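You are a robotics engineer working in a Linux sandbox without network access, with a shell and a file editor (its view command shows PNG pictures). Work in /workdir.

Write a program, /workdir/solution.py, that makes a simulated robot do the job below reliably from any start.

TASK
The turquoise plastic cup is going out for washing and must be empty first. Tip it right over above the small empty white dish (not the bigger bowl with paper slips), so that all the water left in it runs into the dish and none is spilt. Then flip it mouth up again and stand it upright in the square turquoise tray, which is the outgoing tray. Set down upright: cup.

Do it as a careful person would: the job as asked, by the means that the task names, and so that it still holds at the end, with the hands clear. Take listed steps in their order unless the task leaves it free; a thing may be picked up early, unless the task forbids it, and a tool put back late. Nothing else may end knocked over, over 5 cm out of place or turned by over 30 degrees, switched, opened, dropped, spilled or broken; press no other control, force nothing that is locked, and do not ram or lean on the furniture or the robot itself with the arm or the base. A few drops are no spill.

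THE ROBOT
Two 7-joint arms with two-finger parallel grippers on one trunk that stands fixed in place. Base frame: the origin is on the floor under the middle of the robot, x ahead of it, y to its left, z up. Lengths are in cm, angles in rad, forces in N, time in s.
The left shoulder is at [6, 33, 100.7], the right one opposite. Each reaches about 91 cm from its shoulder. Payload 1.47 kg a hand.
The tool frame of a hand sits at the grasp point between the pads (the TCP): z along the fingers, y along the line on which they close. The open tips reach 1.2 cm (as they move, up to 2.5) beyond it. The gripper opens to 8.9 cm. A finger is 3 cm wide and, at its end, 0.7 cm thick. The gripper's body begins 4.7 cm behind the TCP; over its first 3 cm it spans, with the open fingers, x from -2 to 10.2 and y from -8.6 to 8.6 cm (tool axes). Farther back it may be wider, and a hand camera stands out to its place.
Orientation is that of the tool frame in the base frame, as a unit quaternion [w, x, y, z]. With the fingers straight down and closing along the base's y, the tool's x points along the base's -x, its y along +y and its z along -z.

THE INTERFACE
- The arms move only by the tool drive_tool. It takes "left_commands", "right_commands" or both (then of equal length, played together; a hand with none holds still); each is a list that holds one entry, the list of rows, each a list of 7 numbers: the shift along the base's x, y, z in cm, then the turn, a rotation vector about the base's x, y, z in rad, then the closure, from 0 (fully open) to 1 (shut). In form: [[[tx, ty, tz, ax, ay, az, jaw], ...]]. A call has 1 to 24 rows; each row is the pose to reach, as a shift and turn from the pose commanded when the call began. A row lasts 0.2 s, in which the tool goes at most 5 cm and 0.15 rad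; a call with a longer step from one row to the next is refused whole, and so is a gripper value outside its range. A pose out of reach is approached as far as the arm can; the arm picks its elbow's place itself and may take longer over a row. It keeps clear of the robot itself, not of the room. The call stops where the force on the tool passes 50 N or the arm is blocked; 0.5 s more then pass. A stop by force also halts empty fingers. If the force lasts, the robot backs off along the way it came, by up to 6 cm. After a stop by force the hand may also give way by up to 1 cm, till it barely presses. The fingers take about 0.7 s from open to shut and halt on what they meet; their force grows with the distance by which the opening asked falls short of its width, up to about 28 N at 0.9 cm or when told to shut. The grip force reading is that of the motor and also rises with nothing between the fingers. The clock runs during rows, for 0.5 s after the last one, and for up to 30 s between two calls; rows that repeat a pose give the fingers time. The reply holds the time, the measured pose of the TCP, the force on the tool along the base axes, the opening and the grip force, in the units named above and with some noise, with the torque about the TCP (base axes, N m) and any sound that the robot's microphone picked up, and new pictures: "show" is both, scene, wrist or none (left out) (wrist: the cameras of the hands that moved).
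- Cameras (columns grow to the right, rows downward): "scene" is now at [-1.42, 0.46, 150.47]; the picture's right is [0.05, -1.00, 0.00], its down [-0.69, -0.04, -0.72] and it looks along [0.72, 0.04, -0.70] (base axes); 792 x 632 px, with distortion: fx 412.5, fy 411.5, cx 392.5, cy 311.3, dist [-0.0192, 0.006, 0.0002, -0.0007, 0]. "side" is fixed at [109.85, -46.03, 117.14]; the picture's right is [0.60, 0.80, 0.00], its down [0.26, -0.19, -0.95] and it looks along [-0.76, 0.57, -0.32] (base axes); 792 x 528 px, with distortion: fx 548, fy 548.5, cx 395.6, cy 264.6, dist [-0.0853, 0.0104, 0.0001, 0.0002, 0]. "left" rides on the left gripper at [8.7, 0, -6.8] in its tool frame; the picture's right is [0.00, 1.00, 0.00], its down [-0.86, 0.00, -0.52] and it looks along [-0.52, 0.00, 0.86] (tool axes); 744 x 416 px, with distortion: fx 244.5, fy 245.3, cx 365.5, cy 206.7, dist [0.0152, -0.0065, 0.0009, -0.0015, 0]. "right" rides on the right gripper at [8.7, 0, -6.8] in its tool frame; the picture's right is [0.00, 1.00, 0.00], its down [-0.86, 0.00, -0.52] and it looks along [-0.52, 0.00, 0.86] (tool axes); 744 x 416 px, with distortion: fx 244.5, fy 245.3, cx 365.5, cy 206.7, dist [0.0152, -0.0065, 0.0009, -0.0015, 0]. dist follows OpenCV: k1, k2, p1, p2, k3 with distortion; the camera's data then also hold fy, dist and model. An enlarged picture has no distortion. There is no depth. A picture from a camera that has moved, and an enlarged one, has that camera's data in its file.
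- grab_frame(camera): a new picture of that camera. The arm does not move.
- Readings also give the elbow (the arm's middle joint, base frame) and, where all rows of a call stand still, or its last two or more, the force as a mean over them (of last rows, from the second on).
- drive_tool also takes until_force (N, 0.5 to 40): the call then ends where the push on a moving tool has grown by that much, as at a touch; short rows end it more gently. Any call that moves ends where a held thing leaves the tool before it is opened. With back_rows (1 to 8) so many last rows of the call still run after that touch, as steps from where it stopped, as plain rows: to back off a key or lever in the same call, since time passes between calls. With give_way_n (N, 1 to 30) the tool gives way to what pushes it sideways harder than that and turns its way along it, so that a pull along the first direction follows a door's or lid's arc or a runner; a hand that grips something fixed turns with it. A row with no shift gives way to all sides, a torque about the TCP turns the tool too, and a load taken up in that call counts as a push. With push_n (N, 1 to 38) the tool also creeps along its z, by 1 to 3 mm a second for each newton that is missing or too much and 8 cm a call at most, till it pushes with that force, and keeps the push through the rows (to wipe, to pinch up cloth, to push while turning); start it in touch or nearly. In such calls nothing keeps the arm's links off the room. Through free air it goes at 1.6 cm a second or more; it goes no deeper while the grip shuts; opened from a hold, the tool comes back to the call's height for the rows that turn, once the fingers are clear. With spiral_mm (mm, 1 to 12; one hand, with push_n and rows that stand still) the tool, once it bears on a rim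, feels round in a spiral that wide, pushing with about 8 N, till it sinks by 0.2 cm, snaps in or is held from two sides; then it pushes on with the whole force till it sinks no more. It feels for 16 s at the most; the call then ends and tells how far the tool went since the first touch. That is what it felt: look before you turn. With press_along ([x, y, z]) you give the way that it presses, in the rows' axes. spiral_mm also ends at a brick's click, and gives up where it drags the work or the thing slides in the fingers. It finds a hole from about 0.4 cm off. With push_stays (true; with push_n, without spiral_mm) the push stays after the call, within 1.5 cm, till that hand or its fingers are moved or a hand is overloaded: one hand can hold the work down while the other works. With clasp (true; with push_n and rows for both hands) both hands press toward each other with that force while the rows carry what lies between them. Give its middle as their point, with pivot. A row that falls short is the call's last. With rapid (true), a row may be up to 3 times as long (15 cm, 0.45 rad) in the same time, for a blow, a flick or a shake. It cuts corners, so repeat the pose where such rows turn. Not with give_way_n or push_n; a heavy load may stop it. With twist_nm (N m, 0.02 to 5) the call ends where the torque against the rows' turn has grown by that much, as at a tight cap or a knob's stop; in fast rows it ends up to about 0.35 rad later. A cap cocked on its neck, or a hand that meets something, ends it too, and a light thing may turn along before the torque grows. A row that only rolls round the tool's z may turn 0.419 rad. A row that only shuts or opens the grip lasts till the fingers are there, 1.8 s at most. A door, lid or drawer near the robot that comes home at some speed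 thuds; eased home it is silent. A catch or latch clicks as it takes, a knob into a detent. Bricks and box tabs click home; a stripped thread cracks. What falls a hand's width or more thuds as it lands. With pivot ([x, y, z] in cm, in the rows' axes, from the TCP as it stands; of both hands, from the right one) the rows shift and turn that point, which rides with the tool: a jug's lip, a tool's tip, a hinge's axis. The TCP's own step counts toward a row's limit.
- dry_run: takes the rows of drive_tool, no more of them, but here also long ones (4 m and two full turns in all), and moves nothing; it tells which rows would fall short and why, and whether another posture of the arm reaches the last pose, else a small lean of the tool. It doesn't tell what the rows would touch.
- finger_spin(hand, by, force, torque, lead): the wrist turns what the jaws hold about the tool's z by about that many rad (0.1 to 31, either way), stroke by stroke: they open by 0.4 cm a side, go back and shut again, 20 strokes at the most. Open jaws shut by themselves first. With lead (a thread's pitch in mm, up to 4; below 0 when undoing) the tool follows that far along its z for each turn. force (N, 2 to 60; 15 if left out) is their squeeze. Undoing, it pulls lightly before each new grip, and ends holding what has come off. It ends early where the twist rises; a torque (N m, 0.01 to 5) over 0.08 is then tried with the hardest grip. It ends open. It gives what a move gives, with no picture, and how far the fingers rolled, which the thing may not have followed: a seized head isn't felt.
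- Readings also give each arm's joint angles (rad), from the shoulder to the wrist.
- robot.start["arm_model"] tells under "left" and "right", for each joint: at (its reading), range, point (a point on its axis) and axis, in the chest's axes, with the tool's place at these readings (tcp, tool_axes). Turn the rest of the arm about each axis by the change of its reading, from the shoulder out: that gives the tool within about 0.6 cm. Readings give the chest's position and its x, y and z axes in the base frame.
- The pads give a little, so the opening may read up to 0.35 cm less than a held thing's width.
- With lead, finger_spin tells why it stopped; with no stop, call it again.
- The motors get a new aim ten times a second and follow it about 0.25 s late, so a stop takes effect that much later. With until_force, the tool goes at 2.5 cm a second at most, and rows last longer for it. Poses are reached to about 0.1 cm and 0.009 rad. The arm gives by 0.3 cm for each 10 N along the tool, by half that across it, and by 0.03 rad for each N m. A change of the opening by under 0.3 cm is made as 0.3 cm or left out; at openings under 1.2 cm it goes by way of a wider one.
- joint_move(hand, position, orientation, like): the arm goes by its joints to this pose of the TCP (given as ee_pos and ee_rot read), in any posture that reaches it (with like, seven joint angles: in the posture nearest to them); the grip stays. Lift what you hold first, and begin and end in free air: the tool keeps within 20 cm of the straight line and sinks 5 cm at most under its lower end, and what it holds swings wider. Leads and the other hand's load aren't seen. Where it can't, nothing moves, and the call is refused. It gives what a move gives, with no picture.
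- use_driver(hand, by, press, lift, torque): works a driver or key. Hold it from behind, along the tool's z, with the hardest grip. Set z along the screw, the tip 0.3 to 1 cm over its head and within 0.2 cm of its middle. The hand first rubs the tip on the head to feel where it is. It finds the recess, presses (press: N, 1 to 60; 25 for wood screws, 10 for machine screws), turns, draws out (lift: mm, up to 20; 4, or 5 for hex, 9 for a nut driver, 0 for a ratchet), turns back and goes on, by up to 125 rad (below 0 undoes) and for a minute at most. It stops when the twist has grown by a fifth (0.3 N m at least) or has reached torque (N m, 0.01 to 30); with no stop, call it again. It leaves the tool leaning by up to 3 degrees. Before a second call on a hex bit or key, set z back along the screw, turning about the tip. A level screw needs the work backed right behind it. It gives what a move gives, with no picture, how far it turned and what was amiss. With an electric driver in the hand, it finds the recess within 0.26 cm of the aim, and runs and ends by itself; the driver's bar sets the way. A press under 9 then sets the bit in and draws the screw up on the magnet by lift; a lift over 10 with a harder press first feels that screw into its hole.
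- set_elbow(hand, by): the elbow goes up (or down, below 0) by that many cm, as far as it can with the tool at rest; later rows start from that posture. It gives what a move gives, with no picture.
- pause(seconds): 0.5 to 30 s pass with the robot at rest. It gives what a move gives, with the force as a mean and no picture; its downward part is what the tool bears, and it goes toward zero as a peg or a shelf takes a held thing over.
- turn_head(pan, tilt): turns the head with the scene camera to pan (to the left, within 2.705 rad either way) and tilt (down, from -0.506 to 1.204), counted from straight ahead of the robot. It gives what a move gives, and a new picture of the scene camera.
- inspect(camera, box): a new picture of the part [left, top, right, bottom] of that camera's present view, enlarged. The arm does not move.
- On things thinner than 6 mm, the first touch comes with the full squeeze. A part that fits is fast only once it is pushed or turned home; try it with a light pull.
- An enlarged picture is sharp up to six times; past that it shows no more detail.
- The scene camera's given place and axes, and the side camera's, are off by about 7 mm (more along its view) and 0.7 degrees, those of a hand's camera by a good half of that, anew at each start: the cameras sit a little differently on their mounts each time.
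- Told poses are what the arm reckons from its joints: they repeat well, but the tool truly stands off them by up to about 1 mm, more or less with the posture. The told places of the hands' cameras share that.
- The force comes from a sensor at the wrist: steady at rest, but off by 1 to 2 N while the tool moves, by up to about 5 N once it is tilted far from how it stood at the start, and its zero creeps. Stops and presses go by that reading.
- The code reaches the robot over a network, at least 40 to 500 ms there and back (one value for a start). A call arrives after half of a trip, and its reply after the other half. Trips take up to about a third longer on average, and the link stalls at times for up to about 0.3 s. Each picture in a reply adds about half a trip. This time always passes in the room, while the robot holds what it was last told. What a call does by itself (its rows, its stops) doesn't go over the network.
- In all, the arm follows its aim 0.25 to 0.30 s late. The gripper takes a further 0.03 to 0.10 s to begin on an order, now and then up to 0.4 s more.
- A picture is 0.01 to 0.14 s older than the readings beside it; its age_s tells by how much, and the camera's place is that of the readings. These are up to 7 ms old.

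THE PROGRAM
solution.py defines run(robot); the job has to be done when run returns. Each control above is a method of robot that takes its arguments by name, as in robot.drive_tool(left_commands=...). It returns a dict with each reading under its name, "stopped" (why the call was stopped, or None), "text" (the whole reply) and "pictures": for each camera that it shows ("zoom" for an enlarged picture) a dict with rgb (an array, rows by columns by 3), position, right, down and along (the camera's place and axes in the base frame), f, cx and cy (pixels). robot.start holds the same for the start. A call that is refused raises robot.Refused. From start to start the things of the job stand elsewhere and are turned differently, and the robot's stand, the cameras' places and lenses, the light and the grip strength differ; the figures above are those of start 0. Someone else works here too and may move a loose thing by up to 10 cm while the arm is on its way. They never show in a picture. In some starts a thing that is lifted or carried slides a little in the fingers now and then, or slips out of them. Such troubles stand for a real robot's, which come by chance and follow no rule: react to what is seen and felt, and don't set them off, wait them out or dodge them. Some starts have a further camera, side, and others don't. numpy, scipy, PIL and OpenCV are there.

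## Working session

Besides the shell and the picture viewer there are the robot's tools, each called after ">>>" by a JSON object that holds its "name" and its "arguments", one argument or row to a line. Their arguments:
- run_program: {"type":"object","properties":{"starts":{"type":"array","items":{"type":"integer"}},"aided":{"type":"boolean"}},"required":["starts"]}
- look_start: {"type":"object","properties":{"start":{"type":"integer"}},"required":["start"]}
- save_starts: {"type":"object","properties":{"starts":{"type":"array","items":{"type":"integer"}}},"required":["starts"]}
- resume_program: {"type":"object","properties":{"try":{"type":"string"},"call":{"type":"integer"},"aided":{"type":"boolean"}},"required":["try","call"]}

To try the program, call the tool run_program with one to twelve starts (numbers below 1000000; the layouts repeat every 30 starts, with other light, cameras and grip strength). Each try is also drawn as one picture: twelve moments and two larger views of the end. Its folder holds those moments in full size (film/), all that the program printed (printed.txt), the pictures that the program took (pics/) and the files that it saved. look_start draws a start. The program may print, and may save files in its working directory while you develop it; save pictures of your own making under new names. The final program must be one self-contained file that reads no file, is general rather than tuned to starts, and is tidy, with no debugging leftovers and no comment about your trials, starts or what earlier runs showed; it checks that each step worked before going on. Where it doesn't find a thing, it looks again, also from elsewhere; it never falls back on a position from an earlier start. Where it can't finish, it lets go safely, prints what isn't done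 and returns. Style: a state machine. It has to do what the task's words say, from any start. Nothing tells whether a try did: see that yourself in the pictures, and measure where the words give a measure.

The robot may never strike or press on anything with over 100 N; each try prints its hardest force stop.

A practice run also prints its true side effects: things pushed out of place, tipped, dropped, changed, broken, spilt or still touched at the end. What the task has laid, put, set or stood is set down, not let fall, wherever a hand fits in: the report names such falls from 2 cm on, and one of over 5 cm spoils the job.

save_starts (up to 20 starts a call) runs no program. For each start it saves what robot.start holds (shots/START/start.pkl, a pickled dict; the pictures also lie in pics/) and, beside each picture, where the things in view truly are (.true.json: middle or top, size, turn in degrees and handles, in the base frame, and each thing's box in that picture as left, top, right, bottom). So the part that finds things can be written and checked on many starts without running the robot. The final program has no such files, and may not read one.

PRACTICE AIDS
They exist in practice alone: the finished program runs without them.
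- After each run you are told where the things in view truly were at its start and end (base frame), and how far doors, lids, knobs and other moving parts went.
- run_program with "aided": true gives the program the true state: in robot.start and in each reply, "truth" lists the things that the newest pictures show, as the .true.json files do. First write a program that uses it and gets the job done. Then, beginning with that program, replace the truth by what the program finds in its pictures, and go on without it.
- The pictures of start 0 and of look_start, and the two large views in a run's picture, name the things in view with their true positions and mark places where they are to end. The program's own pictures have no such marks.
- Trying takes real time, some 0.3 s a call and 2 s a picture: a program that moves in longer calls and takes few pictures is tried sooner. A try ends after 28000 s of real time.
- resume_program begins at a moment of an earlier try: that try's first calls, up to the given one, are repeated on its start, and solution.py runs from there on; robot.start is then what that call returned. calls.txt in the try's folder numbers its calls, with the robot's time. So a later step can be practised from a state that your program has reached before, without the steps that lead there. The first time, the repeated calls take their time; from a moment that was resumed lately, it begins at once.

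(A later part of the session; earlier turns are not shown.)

View /workdir/pics/a.png

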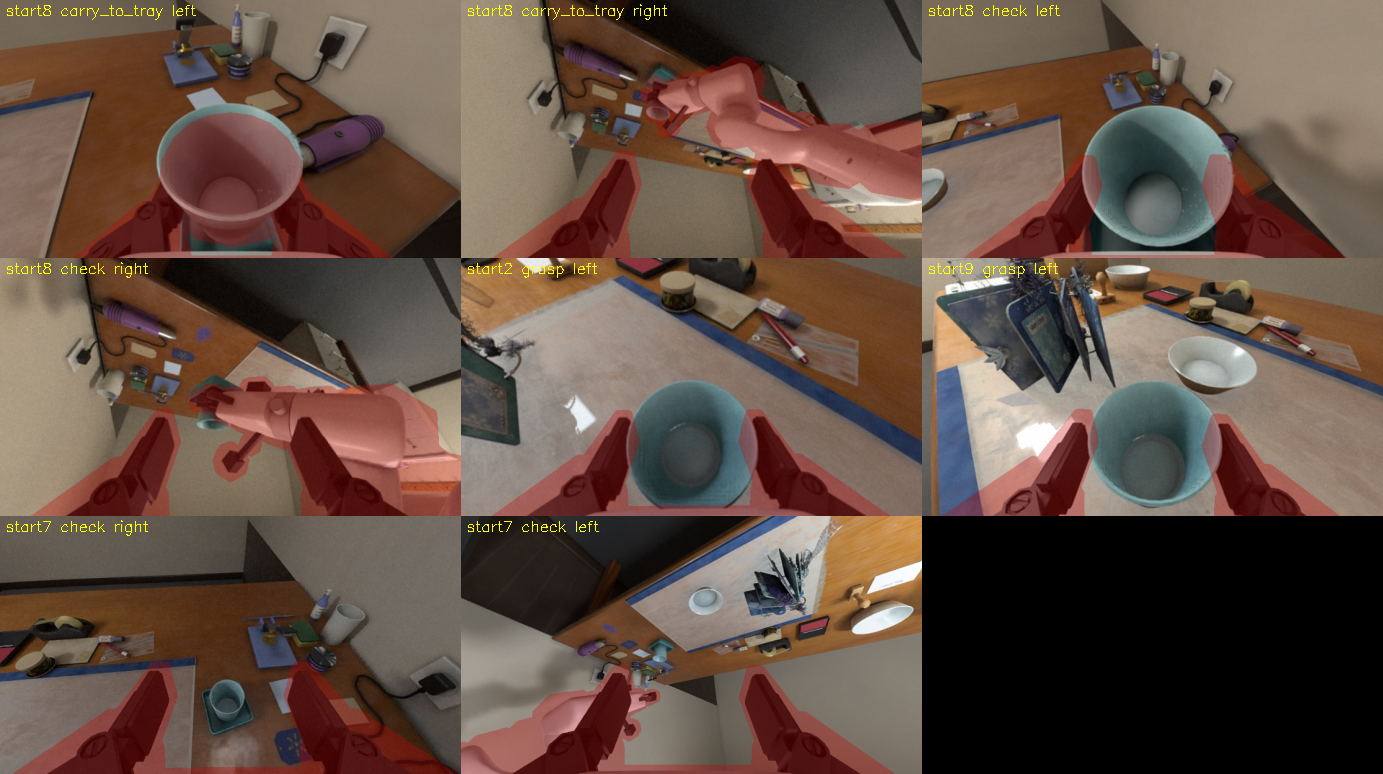

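```bash
cd /workdir && ls && wc -l src/* && cat src/a_head.py src/b_vision.py
```

```text
__pycache__
build.sh
dev
devbuild.sh
pics
runs
shots
solution.py
src
start0
summ.py
   87 src/a_head.py
  338 src/b_vision.py
  289 src/c_plan.py
  120 src/d_rig.py
  377 src/e_job.py
 1211 total
"""Empty the turquoise cup into the small white dish and stand it in the turquoise tray.

One hand takes the cup from the side and rolls it right over above the dish.  If that
hand cannot reach the tray, it stands the empty cup on the mat and the other takes over.
The things are found by fitting their outlines to pictures, anew before every step, and
each motion is first played through on a model of the arm.

Lengths are in cm, angles in rad; places are in the base frame unless said otherwise.
"""
import copy
import itertools
from collections import Counter, namedtuple

import cv2
import numpy as np
from scipy import ndimage
from scipy.optimize import least_squares
from scipy.spatial.transform import Rotation

HANDS = ("left", "right")
UP = np.array([0.0, 0.0, 1.0])

DESK_Z, MAT_Z, TRAY_FLOOR_Z = 75.0, 75.6, 75.4
CUP_HEIGHT, CUP_RIM_R, CUP_FOOT_R = 8.5, 3.58, 2.7
DISH_R, DISH_TOP_Z = 6.0, 79.2
TRAY_HALF, TRAY_TOP_Z = 5.0, 78.0
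WORK_AREA = ((22.0, 104.0), (-44.0, 46.0))


# ------------------------------------------------------------------------- geometry

def unit(v):
    return v / np.linalg.norm(v, axis=-1, keepdims=True)


def xyz(x, y, z):
    return np.stack(np.broadcast_arrays(x, y, z), -1).astype(float)


def turn(vector):
    """Rotation matrices of rotation vectors."""
    vector = np.asarray(vector, float)
    return Rotation.from_rotvec(vector.reshape(-1, 3)).as_matrix().reshape(vector.shape + (3,))


def turn_between(first, second):
    """The rotation vector that takes the first axes to the second."""
    change = second @ np.swapaxes(first, -1, -2)
    return Rotation.from_matrix(change.reshape(-1, 3, 3)).as_rotvec().reshape(change.shape[:-1])


def apply(axes, v):
    return (axes @ np.asarray(v, float)[..., None])[..., 0]


def apart(a, b):
    """Distance seen from above."""
    return np.hypot(a[..., 0] - b[..., 0], a[..., 1] - b[..., 1])


def grid(xs, ys, step):
    x, y = np.meshgrid(np.arange(xs[0], xs[1] + 1e-6, step), np.arange(ys[0], ys[1] + 1e-6, step),
                       indexing="ij")
    return xyz(x, y, 0.0)


Pose = namedtuple("Pose", "place axes")


def within(frame, pose):
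    """A pose that is given in a frame, in the frame's parent."""
    return Pose(frame.place + apply(frame.axes, pose.place), frame.axes @ pose.axes)


def inverse(pose):
    back = np.swapaxes(pose.axes, -1, -2)
    return Pose(-apply(back, pose.place), back)


def between(first, second, share):
    return Pose(first.place + share * (second.place - first.place),
                turn(share * turn_between(first.axes, second.axes)) @ first.axes)


def at_height(pose, z):
    return Pose(xyz(pose.place[..., 0], pose.place[..., 1], z), pose.axes)


# --------------------------------------------------------------------------- seeing

MAT_COLOUR = np.array([-0.12, -0.1, 4.95])


class View:
    """A picture with its camera.  Colours are held as logs: green/red, blue/green, green."""

    def __init__(self, picture):
        self.eye = np.array(picture["position"], float)
        self.axes = np.column_stack([picture["right"], picture["down"], picture["along"]])
        self.focal = np.array([picture["f"], picture.get("fy", picture["f"])])
        self.middle = np.array([picture["cx"], picture["cy"]])
        self.distortion = picture.get("dist", np.zeros(5))
        smooth = cv2.GaussianBlur(picture["rgb"].astype(np.float32), (0, 0), 0.8)
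        red, green, blue = np.moveaxis(np.log(smooth + 3.0), -1, 0)
        self.colours = np.dstack([green - red, blue - green, green])
        self.clear = np.ones(green.shape, np.uint8)

    def remount(self, tool, error):
        """Correct a hand's camera for the error of its mount."""
        self.eye = self.eye + tool.axes @ error[:3]
        self.axes = turn(error[3] * self.axes[:, 2]) @ self.axes

    def shifted(self, shift):
        view = copy.copy(self)
        view.eye = self.eye + shift
        return view

    def without(self, hull):
        view = copy.copy(self)
        view.clear = self.clear.copy()
        view.hide(hull, 2)
        return view

    def project(self, points):
        """Pixels of points; those far outside the field of view get (-99, -99)."""
        local = (points - self.eye) @ self.axes
        depth = np.maximum(local[..., 2], 1e-3)
        x, y = local[..., 0] / depth, local[..., 1] / depth
        r2 = x * x + y * y
        k1, k2, p1, p2, k3 = self.distortion
        gain = 1 + r2 * (k1 + r2 * (k2 + r2 * k3))
        bent = np.stack([x * gain + 2 * p1 * x * y + p2 * (r2 + 2 * x * x),
                         y * gain + 2 * p2 * x * y + p1 * (r2 + 2 * y * y)], -1)
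        return np.where((r2 < 4.0)[..., None], bent * self.focal + self.middle, -99.0)

    def sample(self, points, layers=None):
        """The colours (or other layers) at points, and whether the picture shows them."""
        shape = points.shape[:-1]
        pixels = self.project(points).reshape(-1, 2).astype(np.float32)
        count = len(pixels)
        pixels = np.pad(pixels, ((0, -count % 1024), (0, 0))).reshape(-1, 1024, 2)
        colours = cv2.remap(self.colours if layers is None else layers, pixels, None, cv2.INTER_LINEAR,
                            borderMode=cv2.BORDER_REPLICATE)
        seen = cv2.remap(self.clear, pixels, None, cv2.INTER_NEAREST)
        return colours.reshape(-1, 3)[:count].reshape(shape + (3,)), seen.ravel()[:count].reshape(shape) > 0

    def hide(self, points, margin=4):
        """Ignore the part of the picture that the hull of these points covers."""
        pixels = self.project(points)
        hull = cv2.convexHull(pixels[pixels[:, 0] != -99.0].round().astype(np.int32))
        if hull is not None:
            cv2.fillConvexPoly(self.clear, hull, 0)
            cv2.polylines(self.clear, [hull], True, 0, 2 * margin)

    def mat_colour(self, otherwise):
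        """The colour of the pale mat, the commonest one on the desk that is not wood."""
        colours, seen = self.sample(grid(*WORK_AREA, 1.0) + MAT_Z * UP)
        colours = colours[seen]
        pale = colours[(colours[:, 0] < 0.0) & (np.abs(colours[:, 1] + 0.1) < 0.2)]
        if len(pale) < 300:
            return otherwise
        return np.median(pale[pale[:, 2] > np.percentile(pale[:, 2], 85) - 0.35], axis=0)


# Points on an outline, the directions out of it and along it, and which points count.
Outline = namedtuple("Outline", "points out along counts")


def ring(angles, radius, height):
    out = xyz(np.cos(angles), np.sin(angles), 0.0)
    return radius * out + height * UP, out, np.cross(UP, out)


def cup_outline(eye):
    """The cup's silhouette in its own frame, for one or many places of the eye."""
    flare = (CUP_RIM_R - CUP_FOOT_R) / CUP_HEIGHT
    facing = np.arctan2(eye[..., 1:2], eye[..., :1])
    half = np.arccos(np.clip((CUP_FOOT_R + flare * eye[..., 2:]) / np.hypot(eye[..., :1], eye[..., 1:2]), -1, 1))
    rim = ring(facing + np.pi + (np.pi - half) * np.linspace(-0.95, 0.95, 20), CUP_RIM_R, CUP_HEIGHT)
    foot = ring(facing + half * np.linspace(-0.8, 0.8, 6), CUP_FOOT_R, 0.1)
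    heights = np.tile(np.linspace(0.15, 0.85, 5) * CUP_HEIGHT, 2)[:, None]
    wall, out, _ = ring(facing + half * np.repeat([-1, 1], 5), CUP_FOOT_R + flare * heights, heights)
    parts = zip(rim, foot, (wall, out, unit(UP + flare * out)))
    return Outline(*(np.concatenate(part, -2) for part in parts), (np.arange(36) < 20) | (half > 0.5))


def dish_outline(eye):
    return Outline(*ring(np.arange(40) * np.pi / 20, DISH_R, DISH_TOP_Z - MAT_Z), np.ones(40, bool))


def tray_outline(eye):
    """The tray's silhouette: the top of the far walls and the foot of the near ones."""
    _, out, along = ring(np.repeat(np.arange(4), 7) * np.pi / 2, 0.0, 0.0)
    points = TRAY_HALF * out + np.tile(np.linspace(-3.6, 3.6, 7), 4)[:, None] * along
    near = eye @ out.T > TRAY_HALF
    points = points + np.where(near, 0.2, TRAY_TOP_Z - DESK_Z)[..., None] * UP
    return Outline(points, out, along, np.ones(28, bool))


def finger_outline(eye):
    """The edges of the open finger tips that the hand's camera sees, in the tool frame."""
    edges = [((-1.5, 4.5, -1.8), (-1.5, 4.5, 0.6), (-0.6, -0.8, 0.0), 8),
             ((-1.0, 4.5, 1.2), (1.0, 4.5, 1.2), (0.0, -0.8, 0.6), 8),
             ((1.5, 4.85, 1.2), (1.5, 5.05, 1.2), (0.6, 0.0, 0.8), 3),
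             ((1.5, 5.25, 0.2), (1.5, 5.25, 0.9), (0.6, 0.8, 0.0), 4)]
    parts = [(np.linspace(a, b, n), np.tile(out, (n, 1)), np.tile(unit(np.subtract(b, a)), (n, 1)))
             for a, b, out, n in edges]
    one = [np.concatenate(part) for part in zip(*parts)]
    return Outline(*(np.concatenate([part, part * (1, -1, 1)]) for part in one), np.ones(46, bool))


# cue: weights of the colours whose sum drops by 1 or more from the thing to what is round it.
# sure: the score that a match needs.  inside: radius and height of a ring within the outline.
# least, most: bounds of the colour on that ring, counted from the mat's.
Kind = namedtuple("Kind", "outline cue sure foot_z turns inside least most")
CUP = Kind(cup_outline, (7.0, 0.0, 0.0), 0.65, MAT_Z, (0.0,), (2.2, 6.0), (0.16, -0.1, -1.4), (0.5, 0.24, 0.2))
DISH = Kind(dish_outline, (5.0, 0.0, 2.5), 0.5, MAT_Z, (0.0,), (3.8, 3.6), (0.04, -0.02, -0.1), (0.26, 0.18, 0.8))
TRAY = Kind(tray_outline, (3.0, 0.0, 0.0), 0.6, DESK_Z, np.arange(8) * np.pi / 16, (3.0, 2.0),
            (0.38, -0.05, -0.9), (1.0, 0.28, 0.6))


def contrast(view, outline, pose, cue, gap):
    """How plainly each point of an outline shows as an edge (0 to 1), and if it is in view."""
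    shape = outline((view.eye - pose.place) @ pose.axes)
    points = pose.place[..., None, :] + shape.points @ pose.axes.T
    step = gap * shape.out @ pose.axes.T
    (inner, inner_seen), (outer, outer_seen) = view.sample(points - step), view.sample(points + step)
    return np.clip((inner - outer) @ cue, 0.0, 1.0), inner_seen & outer_seen & shape.counts


def edge_planes(view, outline, pose, cue, reach):
    """For each point of an outline, the plane through the eye and the best edge near it."""
    shape = outline((view.eye - pose.place) @ pose.axes)
    points = pose.place + shape.points @ pose.axes.T
    out, along = shape.out @ pose.axes.T, shape.along @ pose.axes.T
    offsets = np.linspace(-1.4, 1.4, 57) * reach
    colours, seen = view.sample(points[:, None] + offsets[:, None] * out[:, None])
    drop = -ndimage.gaussian_filter1d(colours @ cue, 2.5, axis=1, order=1, mode="nearest")
    drop *= ndimage.minimum_filter1d(seen, 9, axis=1) * (np.abs(offsets) <= reach)
    best = drop.argmax(axis=1)
    good = shape.counts & (drop.max(axis=1) > 0.025) & (np.abs(offsets[best]) < 0.95 * reach)
    edges = points + offsets[best, None] * out
    return shape.points[good], unit(np.cross(edges - view.eye, along))[good]


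def fit(views, outline, cue, pose_of, values, spread, reaches):
    """Adjust the values until the outline at pose_of(values) lies on edges of the views.

    Nearer views weigh more.  Returns the values and how many points then lie on an edge.
    """
    first = values = np.array(values, float)
    distances = np.linalg.norm([view.eye - pose_of(first).place for view in views], axis=1)
    weights = distances.min() / distances
    for reach in reaches:
        planes = [(view.eye, *edge_planes(view, outline, pose_of(values), cue, reach)) for view in views]

        def misses(trial):
            pose = pose_of(trial)
            return np.concatenate([weight * ((pose.place + points @ pose.axes.T - eye) * normals).sum(-1)
                                   for weight, (eye, points, normals) in zip(weights, planes)])

        values = least_squares(lambda v: np.r_[misses(v), 0.1 * (v - first) / spread], values,
                               loss="cauchy", f_scale=0.25 * reach).x
    return values, int((np.abs(misses(values)) < 0.4 * reaches[-1]).sum())


Found = namedtuple("Found", "place axes score")


def find(views, kind, area=WORK_AREA, least_seen=0.4):
    """The best match of a standing thing within an area, or None."""
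    places = grid(*area, 0.8).reshape(-1, 3) + kind.foot_z * UP
    radius, height = kind.inside
    probes = np.concatenate([ring(np.arange(n) * 2 * np.pi / n, r, height)[0]
                             for n, r in ((8, radius), (4, radius / 2))])
    alike = shown = 0.0
    for view in views:
        colours, seen = view.sample(places[:, None] + probes)
        colours = colours - view.mat
        alike += (seen & np.all((colours > kind.least) & (colours < kind.most), -1)).sum(-1)
        shown += seen.sum(-1)
    places = places[alike >= 0.5 * np.maximum(shown, 3)]
    if not len(places):
        return None

    def score(pose, gap):
        plain, seen = np.concatenate([contrast(v, kind.outline, pose, kind.cue, gap) for v in views], -1)
        enough = least_seen * seen.shape[-1] / len(views)
        return (plain * seen).sum(-1) / np.maximum(seen.sum(-1) + 2, enough + 2)

    def pose_of(values):
        return Pose(xyz(values[0], values[1], kind.foot_z), turn(values[2] * UP))

    scores = np.array([score(Pose(places, turn(angle * UP)), 0.7) for angle in kind.turns])
    best = None
    for _ in range(3):
        which, where = np.unravel_index(scores.argmax(), scores.shape)
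        if scores[which, where] < 0.35:
            break
        values, _ = fit(views, kind.outline, kind.cue, pose_of, (*places[where, :2], kind.turns[which]),
                        (3.0, 3.0, 1.0 if kind is TRAY else 1e-3), (1.2, 0.7, 0.5))
        found = Found(*pose_of(values), score(pose_of(values), 0.45))
        if best is None or found.score > best.score:
            best = found
        scores[:, apart(places, places[where]) < 3.0] = 0.0
    return best if best and best.score > kind.sure else None


def mount_error(pictures, tool):
    """How a hand's camera sits off its told place, seen from the open fingers.

    Returns its shift (tool axes) and roll; both are zero if the fingers are not made out.
    """
    view = View(pictures[0])
    view.colours = np.max([View(picture).colours for picture in pictures], axis=0)
    cue = (0.0, 0.0, -1.5)
    shifts = np.stack(np.meshgrid(*3 * [np.arange(-1.5, 1.51, 0.15)]), -1).reshape(-1, 3)
    plain, seen = contrast(view, finger_outline, Pose(tool.place + shifts @ tool.axes.T, tool.axes), cue, 0.15)
    shift = shifts[((plain * seen).mean(-1) - 0.01 * (shifts ** 2).sum(-1)).argmax()]

    def pose_of(values):
        axes = turn(values[3] * view.axes[:, 2]) @ tool.axes
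        return Pose(view.eye + axes @ ((tool.place - view.eye) @ tool.axes + values[:3]), axes)

    values, hits = fit([view], finger_outline, cue, pose_of, (*shift, 0.0), (2.0, 2.0, 2.0, 0.03), (0.3, 0.2, 0.15))
    return -values if hits >= 28 else np.zeros(4)


def hide_hand(view, tool, width):
    """Mask the fingers, their links and the gripper's body in the hand's own picture."""
    pad = width / 2
    parts = [[(x, y, z) for x in (-1.5, 2.6) for y in (-5.0, 0.0, 5.0) for z in (-4.6, -5.2)]]
    for side in (-1, 1):
        finger = [(pad, 1.7), (pad + 0.9, 1.7), (pad, -2.7), (pad + 1.3, -2.7)]
        link = [(pad - 0.3, -2.0), (pad + 1.6, -1.9), (pad + 3.4, -4.6), (pad - 1.5, -5.0)]
        parts += [[(x, side * y, z) for x in (-1.6, 1.6) for y, z in part] for part in (finger, link)]
    for part in parts:
        view.hide(tool.place + np.array(part) @ tool.axes.T)


def hide_balls(view, middles, radii):
    corners = unit(np.array([step for step in itertools.product((-1.0, 0.0, 1.0), repeat=3) if any(step)]))
    for middle, radius in zip(middles, radii):
        view.hide(middle + (1.1 * radius + 0.6) * corners, 2)


def cup_hull(cup):
    angles = np.arange(16) * np.pi / 8
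    rings = np.concatenate([ring(angles, CUP_FOOT_R, 0.0)[0], ring(angles, CUP_RIM_R + 0.1, CUP_HEIGHT)[0]])
    return cup.place + rings @ cup.axes.T


def tray_hull(tray):
    corners = itertools.product((-TRAY_HALF, TRAY_HALF), (-TRAY_HALF, TRAY_HALF), (DESK_Z, TRAY_TOP_Z))
    return tray.place * (1, 1, 0) + np.array(list(corners)) @ tray.axes.T


def held_cup(view, cup):
    """The pose of the cup in the fingers, where it can slide and nod; None if not made out."""
    view = copy.copy(view)
    view.clear = np.ones_like(view.clear)

    def pose_of(values):
        nod = turn(xyz(0, values[3], 0))
        return within(cup, Pose(values[:3] + CUP_HEIGHT * (UP - nod @ UP), nod))

    guesses = [(x, 0.0, z, 0.0) for x in np.arange(-1.5, 1.6, 0.5) for z in np.arange(-3.0, 1.1, 0.5)]
    plain = [contrast(view, cup_outline, pose_of(np.array(guess)), CUP.cue, 0.25)[0][:20].sum() for guess in guesses]
    values, hits = fit([view], cup_outline, CUP.cue, pose_of, guesses[np.argmax(plain)],
                       (3.0, 1.0, 3.0, 1.0), (0.6, 0.3, 0.2))
    return pose_of(values) if hits >= 12 else None


class Desk:
    """What else stands on the desk, carved out of several views, and where the mat is bare."""

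    LEVELS = 14

    def __init__(self, views, known):
        self.corner = np.array([WORK_AREA[0][0] - 10.0, WORK_AREA[1][0] - 14.0, MAT_Z])
        self.cells = self.corner + grid((0, 104), (0, 118), 1.0)
        voxels = self.cells[:, :, None] + (1.0 + np.arange(self.LEVELS))[:, None] * UP
        filled, witnesses = np.ones(voxels.shape[:3], bool), 0
        wood = mat = shown = 0
        for view in views:
            teal, blue, light = np.moveaxis(view.colours - view.mat, -1, 0)
            dark = (((teal > 0.06) | (blue > 0.1)) & (light < -0.25)) | (light < -1.3)
            woody = (teal < -0.05) & (blue < -0.15) & (light > -1.2)
            pale = (np.abs(teal) < 0.12) & (np.abs(blue) < 0.12) & (light > -0.4)
            marks = np.dstack([ndimage.maximum_filter(dark, 5), woody, pale]).astype(np.float32)
            values, seen = view.sample(voxels, marks)
            filled &= ~seen | (values[..., 0] > 0.3)
            witnesses += seen
            values, seen = view.sample(self.cells, marks)
            wood, mat, shown = wood + seen * values[..., 1], mat + seen * values[..., 2], shown + seen
        self.mat = self.depth_in(mat > 0.6 * np.maximum(shown, 2), 1)
        top = self.depth_in(wood + mat > 0.6 * np.maximum(shown, 2), 3)
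        height = np.cumprod(filled & (witnesses >= 2), axis=2).sum(axis=2) * (top > 4.0)
        for place, radius in known:
            height[apart(self.cells, place) < radius] = 0
        tall = ((height >= 9) & (top > 10.0)) | ((height >= 4) & (self.mat > 4.0))
        levels = np.arange(40)
        self.to_tall = self.distances(tall[..., None] & (levels <= self.LEVELS))
        self.to_low = self.distances((height >= 3)[..., None] & (levels <= 4))

    @staticmethod
    def depth_in(mask, patches):
        """For each cell, how far it lies inside the hull of the mask's largest patches."""
        labels, count = ndimage.label(ndimage.binary_opening(mask))
        inside = np.zeros(mask.shape, np.uint8)
        if count:
            sizes = np.bincount(labels.ravel())[1:]
            largest = [k + 1 for k in np.argsort(-sizes)[:patches] if sizes[k] > 0.05 * sizes.max()]
            cells = cv2.findNonZero(np.isin(labels, largest).astype(np.uint8))
            cv2.fillConvexPoly(inside, cv2.convexHull(cells), 1)
        return ndimage.distance_transform_edt(inside)

    @staticmethod
    def distances(solid):
        return ndimage.distance_transform_edt(~solid) if solid.any() else np.full(solid.shape, 99.0)

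    def lookup(self, field, points):
        index = (points - self.corner)[..., :field.ndim].round().astype(int)
        return field[tuple(np.moveaxis(np.clip(index, 0, np.array(field.shape) - 1), -1, 0))]
```

```bash
cd /workdir && cat src/c_plan.py src/d_rig.py
```

```text
# ------------------------------------------------------------------------- planning

# The hand as balls in the tool frame: x, y, z, radius.
HAND_BALLS = np.array(
    [(0.0, side * y, z, r) for side in (-1, 1)
     for y, z, r in ((4.2, 0.3, 1.6), (4.6, -2.5, 1.7), (6.8, -5.8, 1.6), (2.6, -7.2, 2.9), (1.7, -11.5, 3.5))]
    + [(-4.2, 0, -9.2, 2.0), (-4.2, 0, -10.8, 2.0), (9.0, 0, -8.2, 2.2), (5.5, 0, -11.3, 1.0),
       (0, 0, -15.5, 4.0), (0, 0, -20.5, 4.0), (0, 0, -26.0, 4.2)])
LINK_RADII = np.array([4.5, 4.5, 4.6, 4.6, 4.8, 5.5, 7.0, 7.5])
BALL_RADII = np.r_[HAND_BALLS[:, 3], LINK_RADII]

GRIP_HEIGHT, GRIP_SHORT = 6.0, 0.4     # the TCP above the cup's foot, and short of its axis
PITCHES = np.radians([15.0, 21.0, 28.0, 36.0])
AIMS = np.array([(0.0, 0.0), (-1.0, 0.0), (-2.0, 0.0), (1.5, 0.0), (0.0, 1.3), (1.3, 1.3)])
WATCH = np.array([-0.15, -0.85, 0.0, 2.28, 0.28, 1.33, 2.45])  # the joints of an idle arm
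STAND_OFF = 9.0                        # the open hand comes and goes this far along its z
HOVER_Z = 105.0                        # of the TCP, where the arm may swing freely
CARRY_Z = DISH_TOP_Z + 2.3             # of the cup's foot
POUR_GAP = 1.5                         # between the dish's rim and the lowest part above it
WRIST_REACH = 64.9                     # from the shoulder, with the arm straight
ELBOW_OUT = 46.0                       # the links stay this near the robot's middle plane
MAST, MAST_ROOM = xyz(-3.0, 0.0, 0.0), 7.0  # the post that bears the head
SWING_FLOOR_Z = 91.0                   # a swing of the joints keeps the whole arm above this
HANDOVER_COST = 5.0


class Arm:
    """The kinematics of one arm, for many postures at once."""

    def __init__(self, start, hand):
        model = start["arm_model"][hand]
        chest = Pose(np.array(start["chest position"]), np.array(start["chest axes"]).T)
        self.hand = hand
        self.zero = np.array(model["at"])
        self.low, self.high = np.array(model["range"]).T
        self.points = chest.place + apply(chest.axes, model["point"])
        self.axes = unit(apply(chest.axes, model["axis"]))
        self.tool = within(chest, Pose(model["tcp"], Rotation.from_matrix(np.transpose(model["tool_axes"])).as_matrix()))
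        self.cross = np.cross(np.eye(3), self.axes[:, None])
        self.shoulder = self.points[0]
        self.mirror = -np.sign(self.shoulder[1])

    def forward(self, joints):
        """The tool's pose, and a point and the axis of each joint."""
        change = (joints - self.zero)[..., None, None]
        turns = np.eye(3) + np.sin(change) * self.cross + (1 - np.cos(change)) * (self.cross @ self.cross)
        frame = Pose(np.zeros((len(joints), 3)), np.tile(np.eye(3), (len(joints), 1, 1)))
        points, axes = np.empty((2, len(joints), 7, 3))
        for k in range(7):
            points[:, k], axes[:, k] = frame.place + frame.axes @ self.points[k], frame.axes @ self.axes[k]
            turned = frame.axes @ turns[:, k]
            frame = Pose(points[:, k] - turned @ self.points[k], turned)
        return within(frame, self.tool), points, axes

    def solve(self, joints, goal, rounds):
        """Go toward the goal by the least joint motion, as the robot's own drive does."""
        for _ in range(rounds):
            tool, points, axes = self.forward(joints)
            error = np.c_[goal.place - tool.place, 20.0 * turn_between(tool.axes, goal.axes)]
            rates = np.concatenate([np.cross(axes, tool.place[:, None] - points), 20.0 * axes], -1)
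            gram = np.swapaxes(rates, 1, 2) @ rates + 0.5 * np.eye(6)
            step = (rates @ np.linalg.solve(gram, error[..., None]))[..., 0]
            joints = joints + step / np.maximum(1.0, np.abs(step).max(-1, keepdims=True) / 0.4)
        return joints

    def balls(self, tool, points, axes):
        """The middles of the balls that stand for the hand and the arm."""
        wrist, elbow = points[:, 5], points[:, 3]
        back = -self.mirror * axes[:, 4]
        links = [wrist + 4.0 * axes[:, 5], wrist - 4.0 * axes[:, 5], wrist + 6.0 * back, wrist + 12.0 * back,
                 wrist + 18.0 * back, (wrist + 18.0 * back + elbow) / 2, elbow, (elbow + self.shoulder) / 2]
        hand = tool.place[:, None] + HAND_BALLS[:, :3] @ np.swapaxes(tool.axes, 1, 2)
        return np.concatenate([hand, np.stack(links, 1)], 1)

    def balls_at(self, joints):
        return self.balls(*self.forward(joints[None]))[0]

    def seeds(self, place):
        """First guesses of postures with the hand level, for all ways of the elbow and the wrist."""
        bearing = self.mirror * self.bearing(place)
        return np.array([(bearing + swing, 0.9, -1.2 * swing, 1.7, roll, bend, -roll)
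                         for swing in (-0.35, 0.15, 0.65) for roll in np.linspace(-2.5, 2.5, 5)
                         for bend in (-0.6, 0.7)])

    def bearing(self, place):
        return np.arctan2(place[..., 1] - self.shoulder[1], place[..., 0] - self.shoulder[0])


def upright(place, heading):
    return Pose(place + 0.0 * xyz(heading, 0, 0), turn(xyz(0, 0, heading)))


def side_hold(pitch):
    """The tool's pose in the cup's frame: from behind, camera up, dipping by the pitch."""
    level = np.array([[0.0, 0.0, 1.0], [0.0, -1.0, 0.0], [1.0, 0.0, 0.0]])
    return Pose(xyz(-GRIP_SHORT, 0.0 * pitch, GRIP_HEIGHT), turn(xyz(0, pitch, 0)) @ level)


def stood_off(tool):
    return Pose(tool.place - STAND_OFF * tool.axes[..., 2], tool.axes)


def carrying(place, heading, hold):
    return within(at_height(upright(place, heading), CARRY_Z), hold)


def pouring(dish, heading, side, aim, hold, tilt):
    """The tool's pose with the cup tipped to one side by tilt, its lip low over the dish.

    The hand keeps its heading.  The lip stays a little before the dish's middle, since the
    stream leaves it with some speed; aim shifts it along the heading and toward that side.
    """
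    tipped = turn(xyz(side * tilt, 0, 0))
    pointing = (tipped @ hold.axes)[..., 2]
    yaw = turn(xyz(0, 0, heading - np.arctan2(pointing[..., 1], pointing[..., 0])))
    axes = yaw @ tipped
    before = np.interp(tilt, np.radians([0, 45, 70, 120, 180]), [-1.0, 1.0, 1.4, 1.0, 3.0])
    lip = dish + apply(yaw, xyz(aim[..., 0], side * (before - aim[..., 1]), 0))
    foot = lip - apply(axes, xyz(0, -side * CUP_RIM_R, CUP_HEIGHT))
    tool = within(Pose(foot * (1, 1, 0), axes), hold)
    lowest_ball = (tool.place[..., 2:] + tool.axes[..., 2, :] @ HAND_BALLS[:, :3].T - HAND_BALLS[:, 3]).min(-1)
    lowest_cup = min(-CUP_FOOT_R * np.sin(tilt), CUP_HEIGHT * np.cos(tilt) - CUP_RIM_R * np.sin(tilt))
    rise = DISH_TOP_Z + POUR_GAP - np.minimum(lowest_ball, lowest_cup)
    return Pose(tool.place + xyz(0, 0, rise), tool.axes)


class Ways(dict):
    """Candidate motions side by side: every entry is an array with one row for each."""

    @classmethod
    def holding(cls, hold, joints):
        """The one way that begins in this posture, with the cup held so."""
        return cls(cost=np.zeros(1), joints=joints[None], hold_place=hold.place[None], hold_axes=hold.axes[None])

    @classmethod
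    def open(cls):
        """Ways that leave the posture and the hold still to be chosen."""
        hold = side_hold(PITCHES)
        return cls(cost=4.0 * (PITCHES - PITCHES[0]), hold_place=hold.place, hold_axes=hold.axes)

    @property
    def count(self):
        return len(self["cost"])

    @property
    def hold(self):
        return Pose(self["hold_place"], self["hold_axes"])

    def take(self, rows):
        return Ways({name: column[rows] for name, column in self.items()})

    def branch(self, **choices):
        ways = self
        for name, values in choices.items():
            count = ways.count
            ways = ways.take(np.repeat(np.arange(count), len(values)))
            ways[name] = np.asarray(values)[np.tile(np.arange(len(values)), count)]
        return ways

    def best(self, count, alike=0.6):
        """The cheapest ways, and of those whose joints are now alike only one."""
        order = np.argsort(self["cost"])
        kinds = np.c_[self["joints"] / alike, self["hold_axes"][:, 2] / 0.02][order].round()
        return self.take(order[np.sort(np.unique(kinds, axis=0, return_index=True)[1])][:count])

    def cheapest(self):
        return self.take(self["cost"].argmin()) if self.count else None


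def cheapest_of(ways):
    return min((way for way in ways if way is not None), key=lambda way: way["cost"], default=None)


def short_of(value, wanted):
    return np.maximum(wanted - value, 0.0) ** 2


class Planner:
    """Plays candidate motions of one arm through and rates them."""

    def __init__(self, arm, desk, dish, tray, other_balls):
        self.arm, self.desk, self.dish, self.tray, self.other_balls = arm, desk, dish, tray, other_balls

    def strain(self, joints, goal=None, hold=None):
        """What a posture costs for nearness to things and to the arm's limits; inf if it won't do."""
        arm, desk = self.arm, self.desk
        tool, points, axes = arm.forward(joints)
        balls = arm.balls(tool, points, axes)

        def from_post(place, radius, top):
            return np.hypot(np.maximum(apart(balls, place) - radius, 0), np.maximum(balls[..., 2] - top, 0))

        others = np.linalg.norm(balls[:, 4::2, None] - self.other_balls[4::2], axis=-1) - BALL_RADII[4::2]
        room = np.min([balls[..., 2] - MAT_Z, from_post(self.dish, DISH_R + 0.4, DISH_TOP_Z),
                       from_post(self.tray, 1.35 * TRAY_HALF, TRAY_TOP_Z),
                       desk.lookup(desk.to_tall, balls) - 1.0], axis=0) - BALL_RADII
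        room = np.minimum(room.min(-1), (others.min(-1) - BALL_RADII[4::2]).min(-1) - 3.0)
        room = np.minimum(room, (from_post(arm.shoulder, 8.0, arm.shoulder[2] + 8.0) - BALL_RADII)[:, :-5].min(-1))
        room = np.minimum(room, (apart(balls, MAST) - MAST_ROOM - BALL_RADII).min(-1))
        room = np.minimum(room, ELBOW_OUT - np.abs(balls[..., 1]).max(-1))
        if hold is not None:
            middle = within(within(tool, inverse(hold)), Pose(0.5 * CUP_HEIGHT * UP, np.eye(3))).place
            room = np.minimum(room, desk.lookup(desk.to_tall, middle) - CUP_RIM_R - 2.5)
        clutter = (desk.lookup(desk.to_low, balls) - BALL_RADII).min(-1)
        slack = np.minimum(joints - arm.low, arm.high - joints).min(-1)
        spare = WRIST_REACH - np.linalg.norm(points[:, 5] - arm.shoulder, axis=-1)
        cost = (short_of(room, 2.5) + 0.1 * short_of(clutter, 2.0) + 20.0 * short_of(slack, 0.3)
                + 0.5 * short_of(spare, 2.5) + 0.1 * joints[:, 2] ** 2)
        works = (room > 0.4) & (slack > 0.04) & (spare > 0.15)
        if goal is not None:
            works &= np.linalg.norm(goal.place - tool.place, axis=-1) < 0.3
            works &= np.linalg.norm(turn_between(tool.axes, goal.axes), axis=-1) < 0.02
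        return np.where(works, cost, np.inf)

    def play(self, ways, goal_of, steps, laden=True):
        """Follow goal_of(ways, share) from share 0 to 1, and keep the ways that get through."""
        ways = Ways(ways, worst=0.0 * ways["cost"])
        for step in range(1, steps + 1):
            if not ways.count:
                break
            goal = goal_of(ways, step / steps)
            joints = self.arm.solve(ways["joints"], goal, 4)
            jump = np.abs(joints - ways["joints"]).max(-1)
            cost = self.strain(joints, goal, ways.hold if laden else None) + 10.0 * short_of(-jump, -0.45)
            ways.update(joints=joints, worst=np.maximum(ways["worst"], cost), cost=ways["cost"] + 0.1 * jump)
            ways = ways.take(np.isfinite(cost) & (jump < 0.9))
        return Ways(ways, cost=ways["cost"] + ways["worst"])

    def go(self, ways, end_of, steps, laden=True):
        """Play straight moves from where the ways are to the poses end_of(ways)."""
        if not ways.count:
            return ways
        here, end = self.arm.forward(ways["joints"])[0], end_of(ways)
        ways = Ways(ways, a=here.place, b=here.axes, c=end.place, d=end.axes)
        return self.play(ways, lambda w, share: between(Pose(w["a"], w["b"]), Pose(w["c"], w["d"]), share),
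                         steps, laden)

    def carry(self, ways, place, heading):
        """Bring the cup over a place, at any heading.  Open ways take any posture there."""
        def above(w):
            return carrying(place, w[heading], w.hold)

        ways = ways.branch(askew=np.radians(np.arange(-66.0, 67.0, 4.0 if ways.count == 1 else 12.0)))
        ways.update({heading: self.arm.bearing(place) + ways["askew"], "cost": ways["cost"] + 0.2 * ways["askew"] ** 2})
        if "joints" in ways:
            return self.go(ways, above, 10)
        ways = ways.branch(joints=self.arm.seeds(place))
        joints = (self.arm.solve(ways["joints"], above(ways), 25) + np.pi) % (2 * np.pi) - np.pi
        works = np.isfinite(self.strain(joints, above(ways), ways.hold)) & (joints[:, 1] > 0.0)
        return Ways(ways, joints=joints).take(works).best(500, 0.35)

    def pour(self, ways):
        """Continue ways that hold the cup: over to the dish, right over and back."""
        def tipped(w, share):
            return pouring(self.dish, w["pour_heading"], w["side"], w["aim"], w.hold, share * np.pi)

        nearer = self.dish + 2.0 * unit((self.arm.shoulder - self.dish) * (1, 1, 0))
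        ways = self.carry(ways, nearer, "pour_heading").branch(side=(-1.0, 1.0), aim=AIMS)
        ways["cost"] = ways["cost"] + 0.6 * (ways["aim"] ** 2).sum(-1)
        ways = ways.take(np.abs(ways["joints"][:, 6] + self.arm.mirror * ways["side"] * np.pi) < 4.2)
        ways = self.go(ways, lambda w: tipped(w, 0.0), 1)
        ways = self.play(Ways(ways, before=ways["joints"]), tipped, 12)
        return Ways(ways, joints=ways["before"]).best(120)

    def put(self, ways, place, heading="put_heading"):
        """Continue ways that hold the cup: stand it at the place, let go, draw back and swing home."""
        def standing(w):
            return within(upright(place, w[heading]), w.hold)

        ways = self.carry(ways, place, heading)
        ways = self.go(Ways(ways, before=ways["joints"]), standing, 2)
        ways = self.go(ways, lambda w: stood_off(standing(w)), 3, laden=False)
        ways = self.go(ways, lambda w: at_height(stood_off(standing(w)), HOVER_Z), 5, laden=False)
        if ways.count:
            swing = np.concatenate([WATCH + share * (ways["joints"] - WATCH) for share in np.arange(1, 8) / 8])
            lowest = (self.arm.balls(*self.arm.forward(swing))[..., 2] - BALL_RADII).min(-1)
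            ways["cost"] = ways["cost"] + np.where(lowest > SWING_FLOOR_Z, self.strain(swing), np.inf).reshape(7, -1).max(0)
        return Ways(ways, joints=ways["before"], hover=ways["joints"]).take(np.isfinite(ways["cost"]))

    def fetch(self, ways, cup):
        """Begin ways by fetching the cup, which is putting it there played backward."""
        ways = self.put(Ways(ways, after=ways["joints"]), cup, "grasp_heading")
        return Ways(ways, joints=ways["after"], entry=ways["hover"]).best(80)

    def finish(self, ways):
        """The best of the ways, ending in the tray or else, at a price, in a handover."""
        ends = [self.put(ways, self.tray).cheapest(), Ways(ways, cost=ways["cost"] + HANDOVER_COST).cheapest()]
        return cheapest_of(ends)

# --------------------------------------------------------------------------- moving

ROW_CM, ROW_RAD, MOST_ROWS = 4.6, 0.13, 23
OPEN, SHUT = 0.0, 1.0


class Setback(Exception):
    """A step did not go as it should."""


def row_lengths(first, second):
    """How many rows the step from one pose to another needs."""
    return max(np.linalg.norm(second.place - first.place) / ROW_CM,
               np.linalg.norm(turn_between(first.axes, second.axes)) / ROW_RAD)


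def eased(first, second, count):
    """Poses of a straight move that begins and ends gently."""
    return [between(first, second, share * share * (3 - 2 * share)) for share in np.arange(1, count + 1) / count]


class Readings(dict):
    """What the robot told at one moment."""

    def tool(self, hand):
        w, x, y, z = self[f"{hand}_ee_rot"]
        return Pose(np.array(self[f"{hand}_ee_pos"], float), Rotation.from_quat([x, y, z, w]).as_matrix())

    def joints(self, hand):
        return np.array(self[f"{hand}_joint angles"], float)

    def width(self, hand):
        return self[f"{hand}_gripper_width"]


class Rig:
    """The robot's controls in terms of poses and views."""

    def __init__(self, robot):
        self.robot = robot
        self.now = Readings(robot.start)
        self.arms = {hand: Arm(robot.start, hand) for hand in HANDS}
        self.closures = dict.fromkeys(HANDS, OPEN)
        self.mounts = {}
        self.mat_colours = {}

    def call(self, control, **arguments):
        """Run a control.  Returns why it stopped early, if it did."""
        try:
            reply = getattr(self.robot, control)(**arguments)
        except self.robot.Refused as refusal:
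            raise Setback(f"{control} was refused: {refusal}") from refusal
        self.now = Readings({**self.now, **reply})
        return reply.get("stopped")

    def drive(self, hand, poses, **options):
        here = self.now.tool(hand)
        rows = [np.r_[pose.place - here.place, turn_between(here.axes, pose.axes), self.closures[hand]].tolist()
                for pose in poses]
        return self.call("drive_tool", **{f"{hand}_commands": [rows]}, **options)

    def follow(self, hand, poses):
        """Go through the poses, a row or more for each, and check that the hand kept to them."""
        rows, last = [], self.now.tool(hand)
        for pose in poses:
            count = int(row_lengths(last, pose)) + 1
            rows += [between(last, pose, (k + 1) / count) for k in range(count)]
            last = pose
        for first in range(0, len(rows), MOST_ROWS):
            part = rows[first:first + MOST_ROWS]
            stopped, here = self.drive(hand, part), self.now.tool(hand)
            if stopped:
                raise Setback(stopped)
            if np.linalg.norm(here.place - part[-1].place) > 1.0 or row_lengths(here, part[-1]) > 0.8:
                raise Setback(f"the {hand} hand fell short of its pose")

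    def move(self, hand, goal, speed=0.9):
        """Go straight to a pose, at no more than this share of the top speed."""
        here = self.now.tool(hand)
        count = 1.5 * row_lengths(here, goal) / speed + 1
        legs = int(np.ceil(count / MOST_ROWS))
        for leg in range(legs):
            ends = between(here, goal, leg / legs), between(here, goal, (leg + 1) / legs)
            self.follow(hand, eased(*ends, int(np.ceil(count / legs))))

    def swing(self, hand, joints):
        """Go to a posture by the joints, in legs short enough to keep to their straight line."""
        first = self.now.joints(hand)
        if np.abs(joints - first).max() < 0.05:
            return
        legs = int(np.abs(joints - first)[:6].max() / 1.5) + 1
        for like in np.linspace(first, joints, legs + 1)[1:]:
            pose = self.arms[hand].forward(like[None])[0]
            x, y, z, w = Rotation.from_matrix(pose.axes[0]).as_quat().tolist()
            stopped = self.call("joint_move", hand=hand, position=pose.place[0].tolist(),
                                orientation=[w, x, y, z], like=like.tolist())
            if stopped:
                raise Setback(stopped)

    def grip(self, hand, closure):
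        self.closures[hand] = closure
        self.drive(hand, 3 * [self.now.tool(hand)])

    def snap(self, camera):
        """The readings with a new picture of the camera."""
        self.call("grab_frame", camera=camera)
        return self.now

    def view(self, camera, moment):
        """The camera's view at a moment, with the robot's own parts left out."""
        view = View(moment["pictures"][camera])
        for hand, arm in self.arms.items():
            if hand == camera:
                view.remount(moment.tool(hand), self.mounts[hand])
                hide_hand(view, moment.tool(hand), moment.width(hand))
            else:
                hide_balls(view, arm.balls_at(moment.joints(hand)), BALL_RADII)
        view.mat = self.mat_colours[camera] = view.mat_colour(self.mat_colours.get(camera, MAT_COLOUR))
        return view
```

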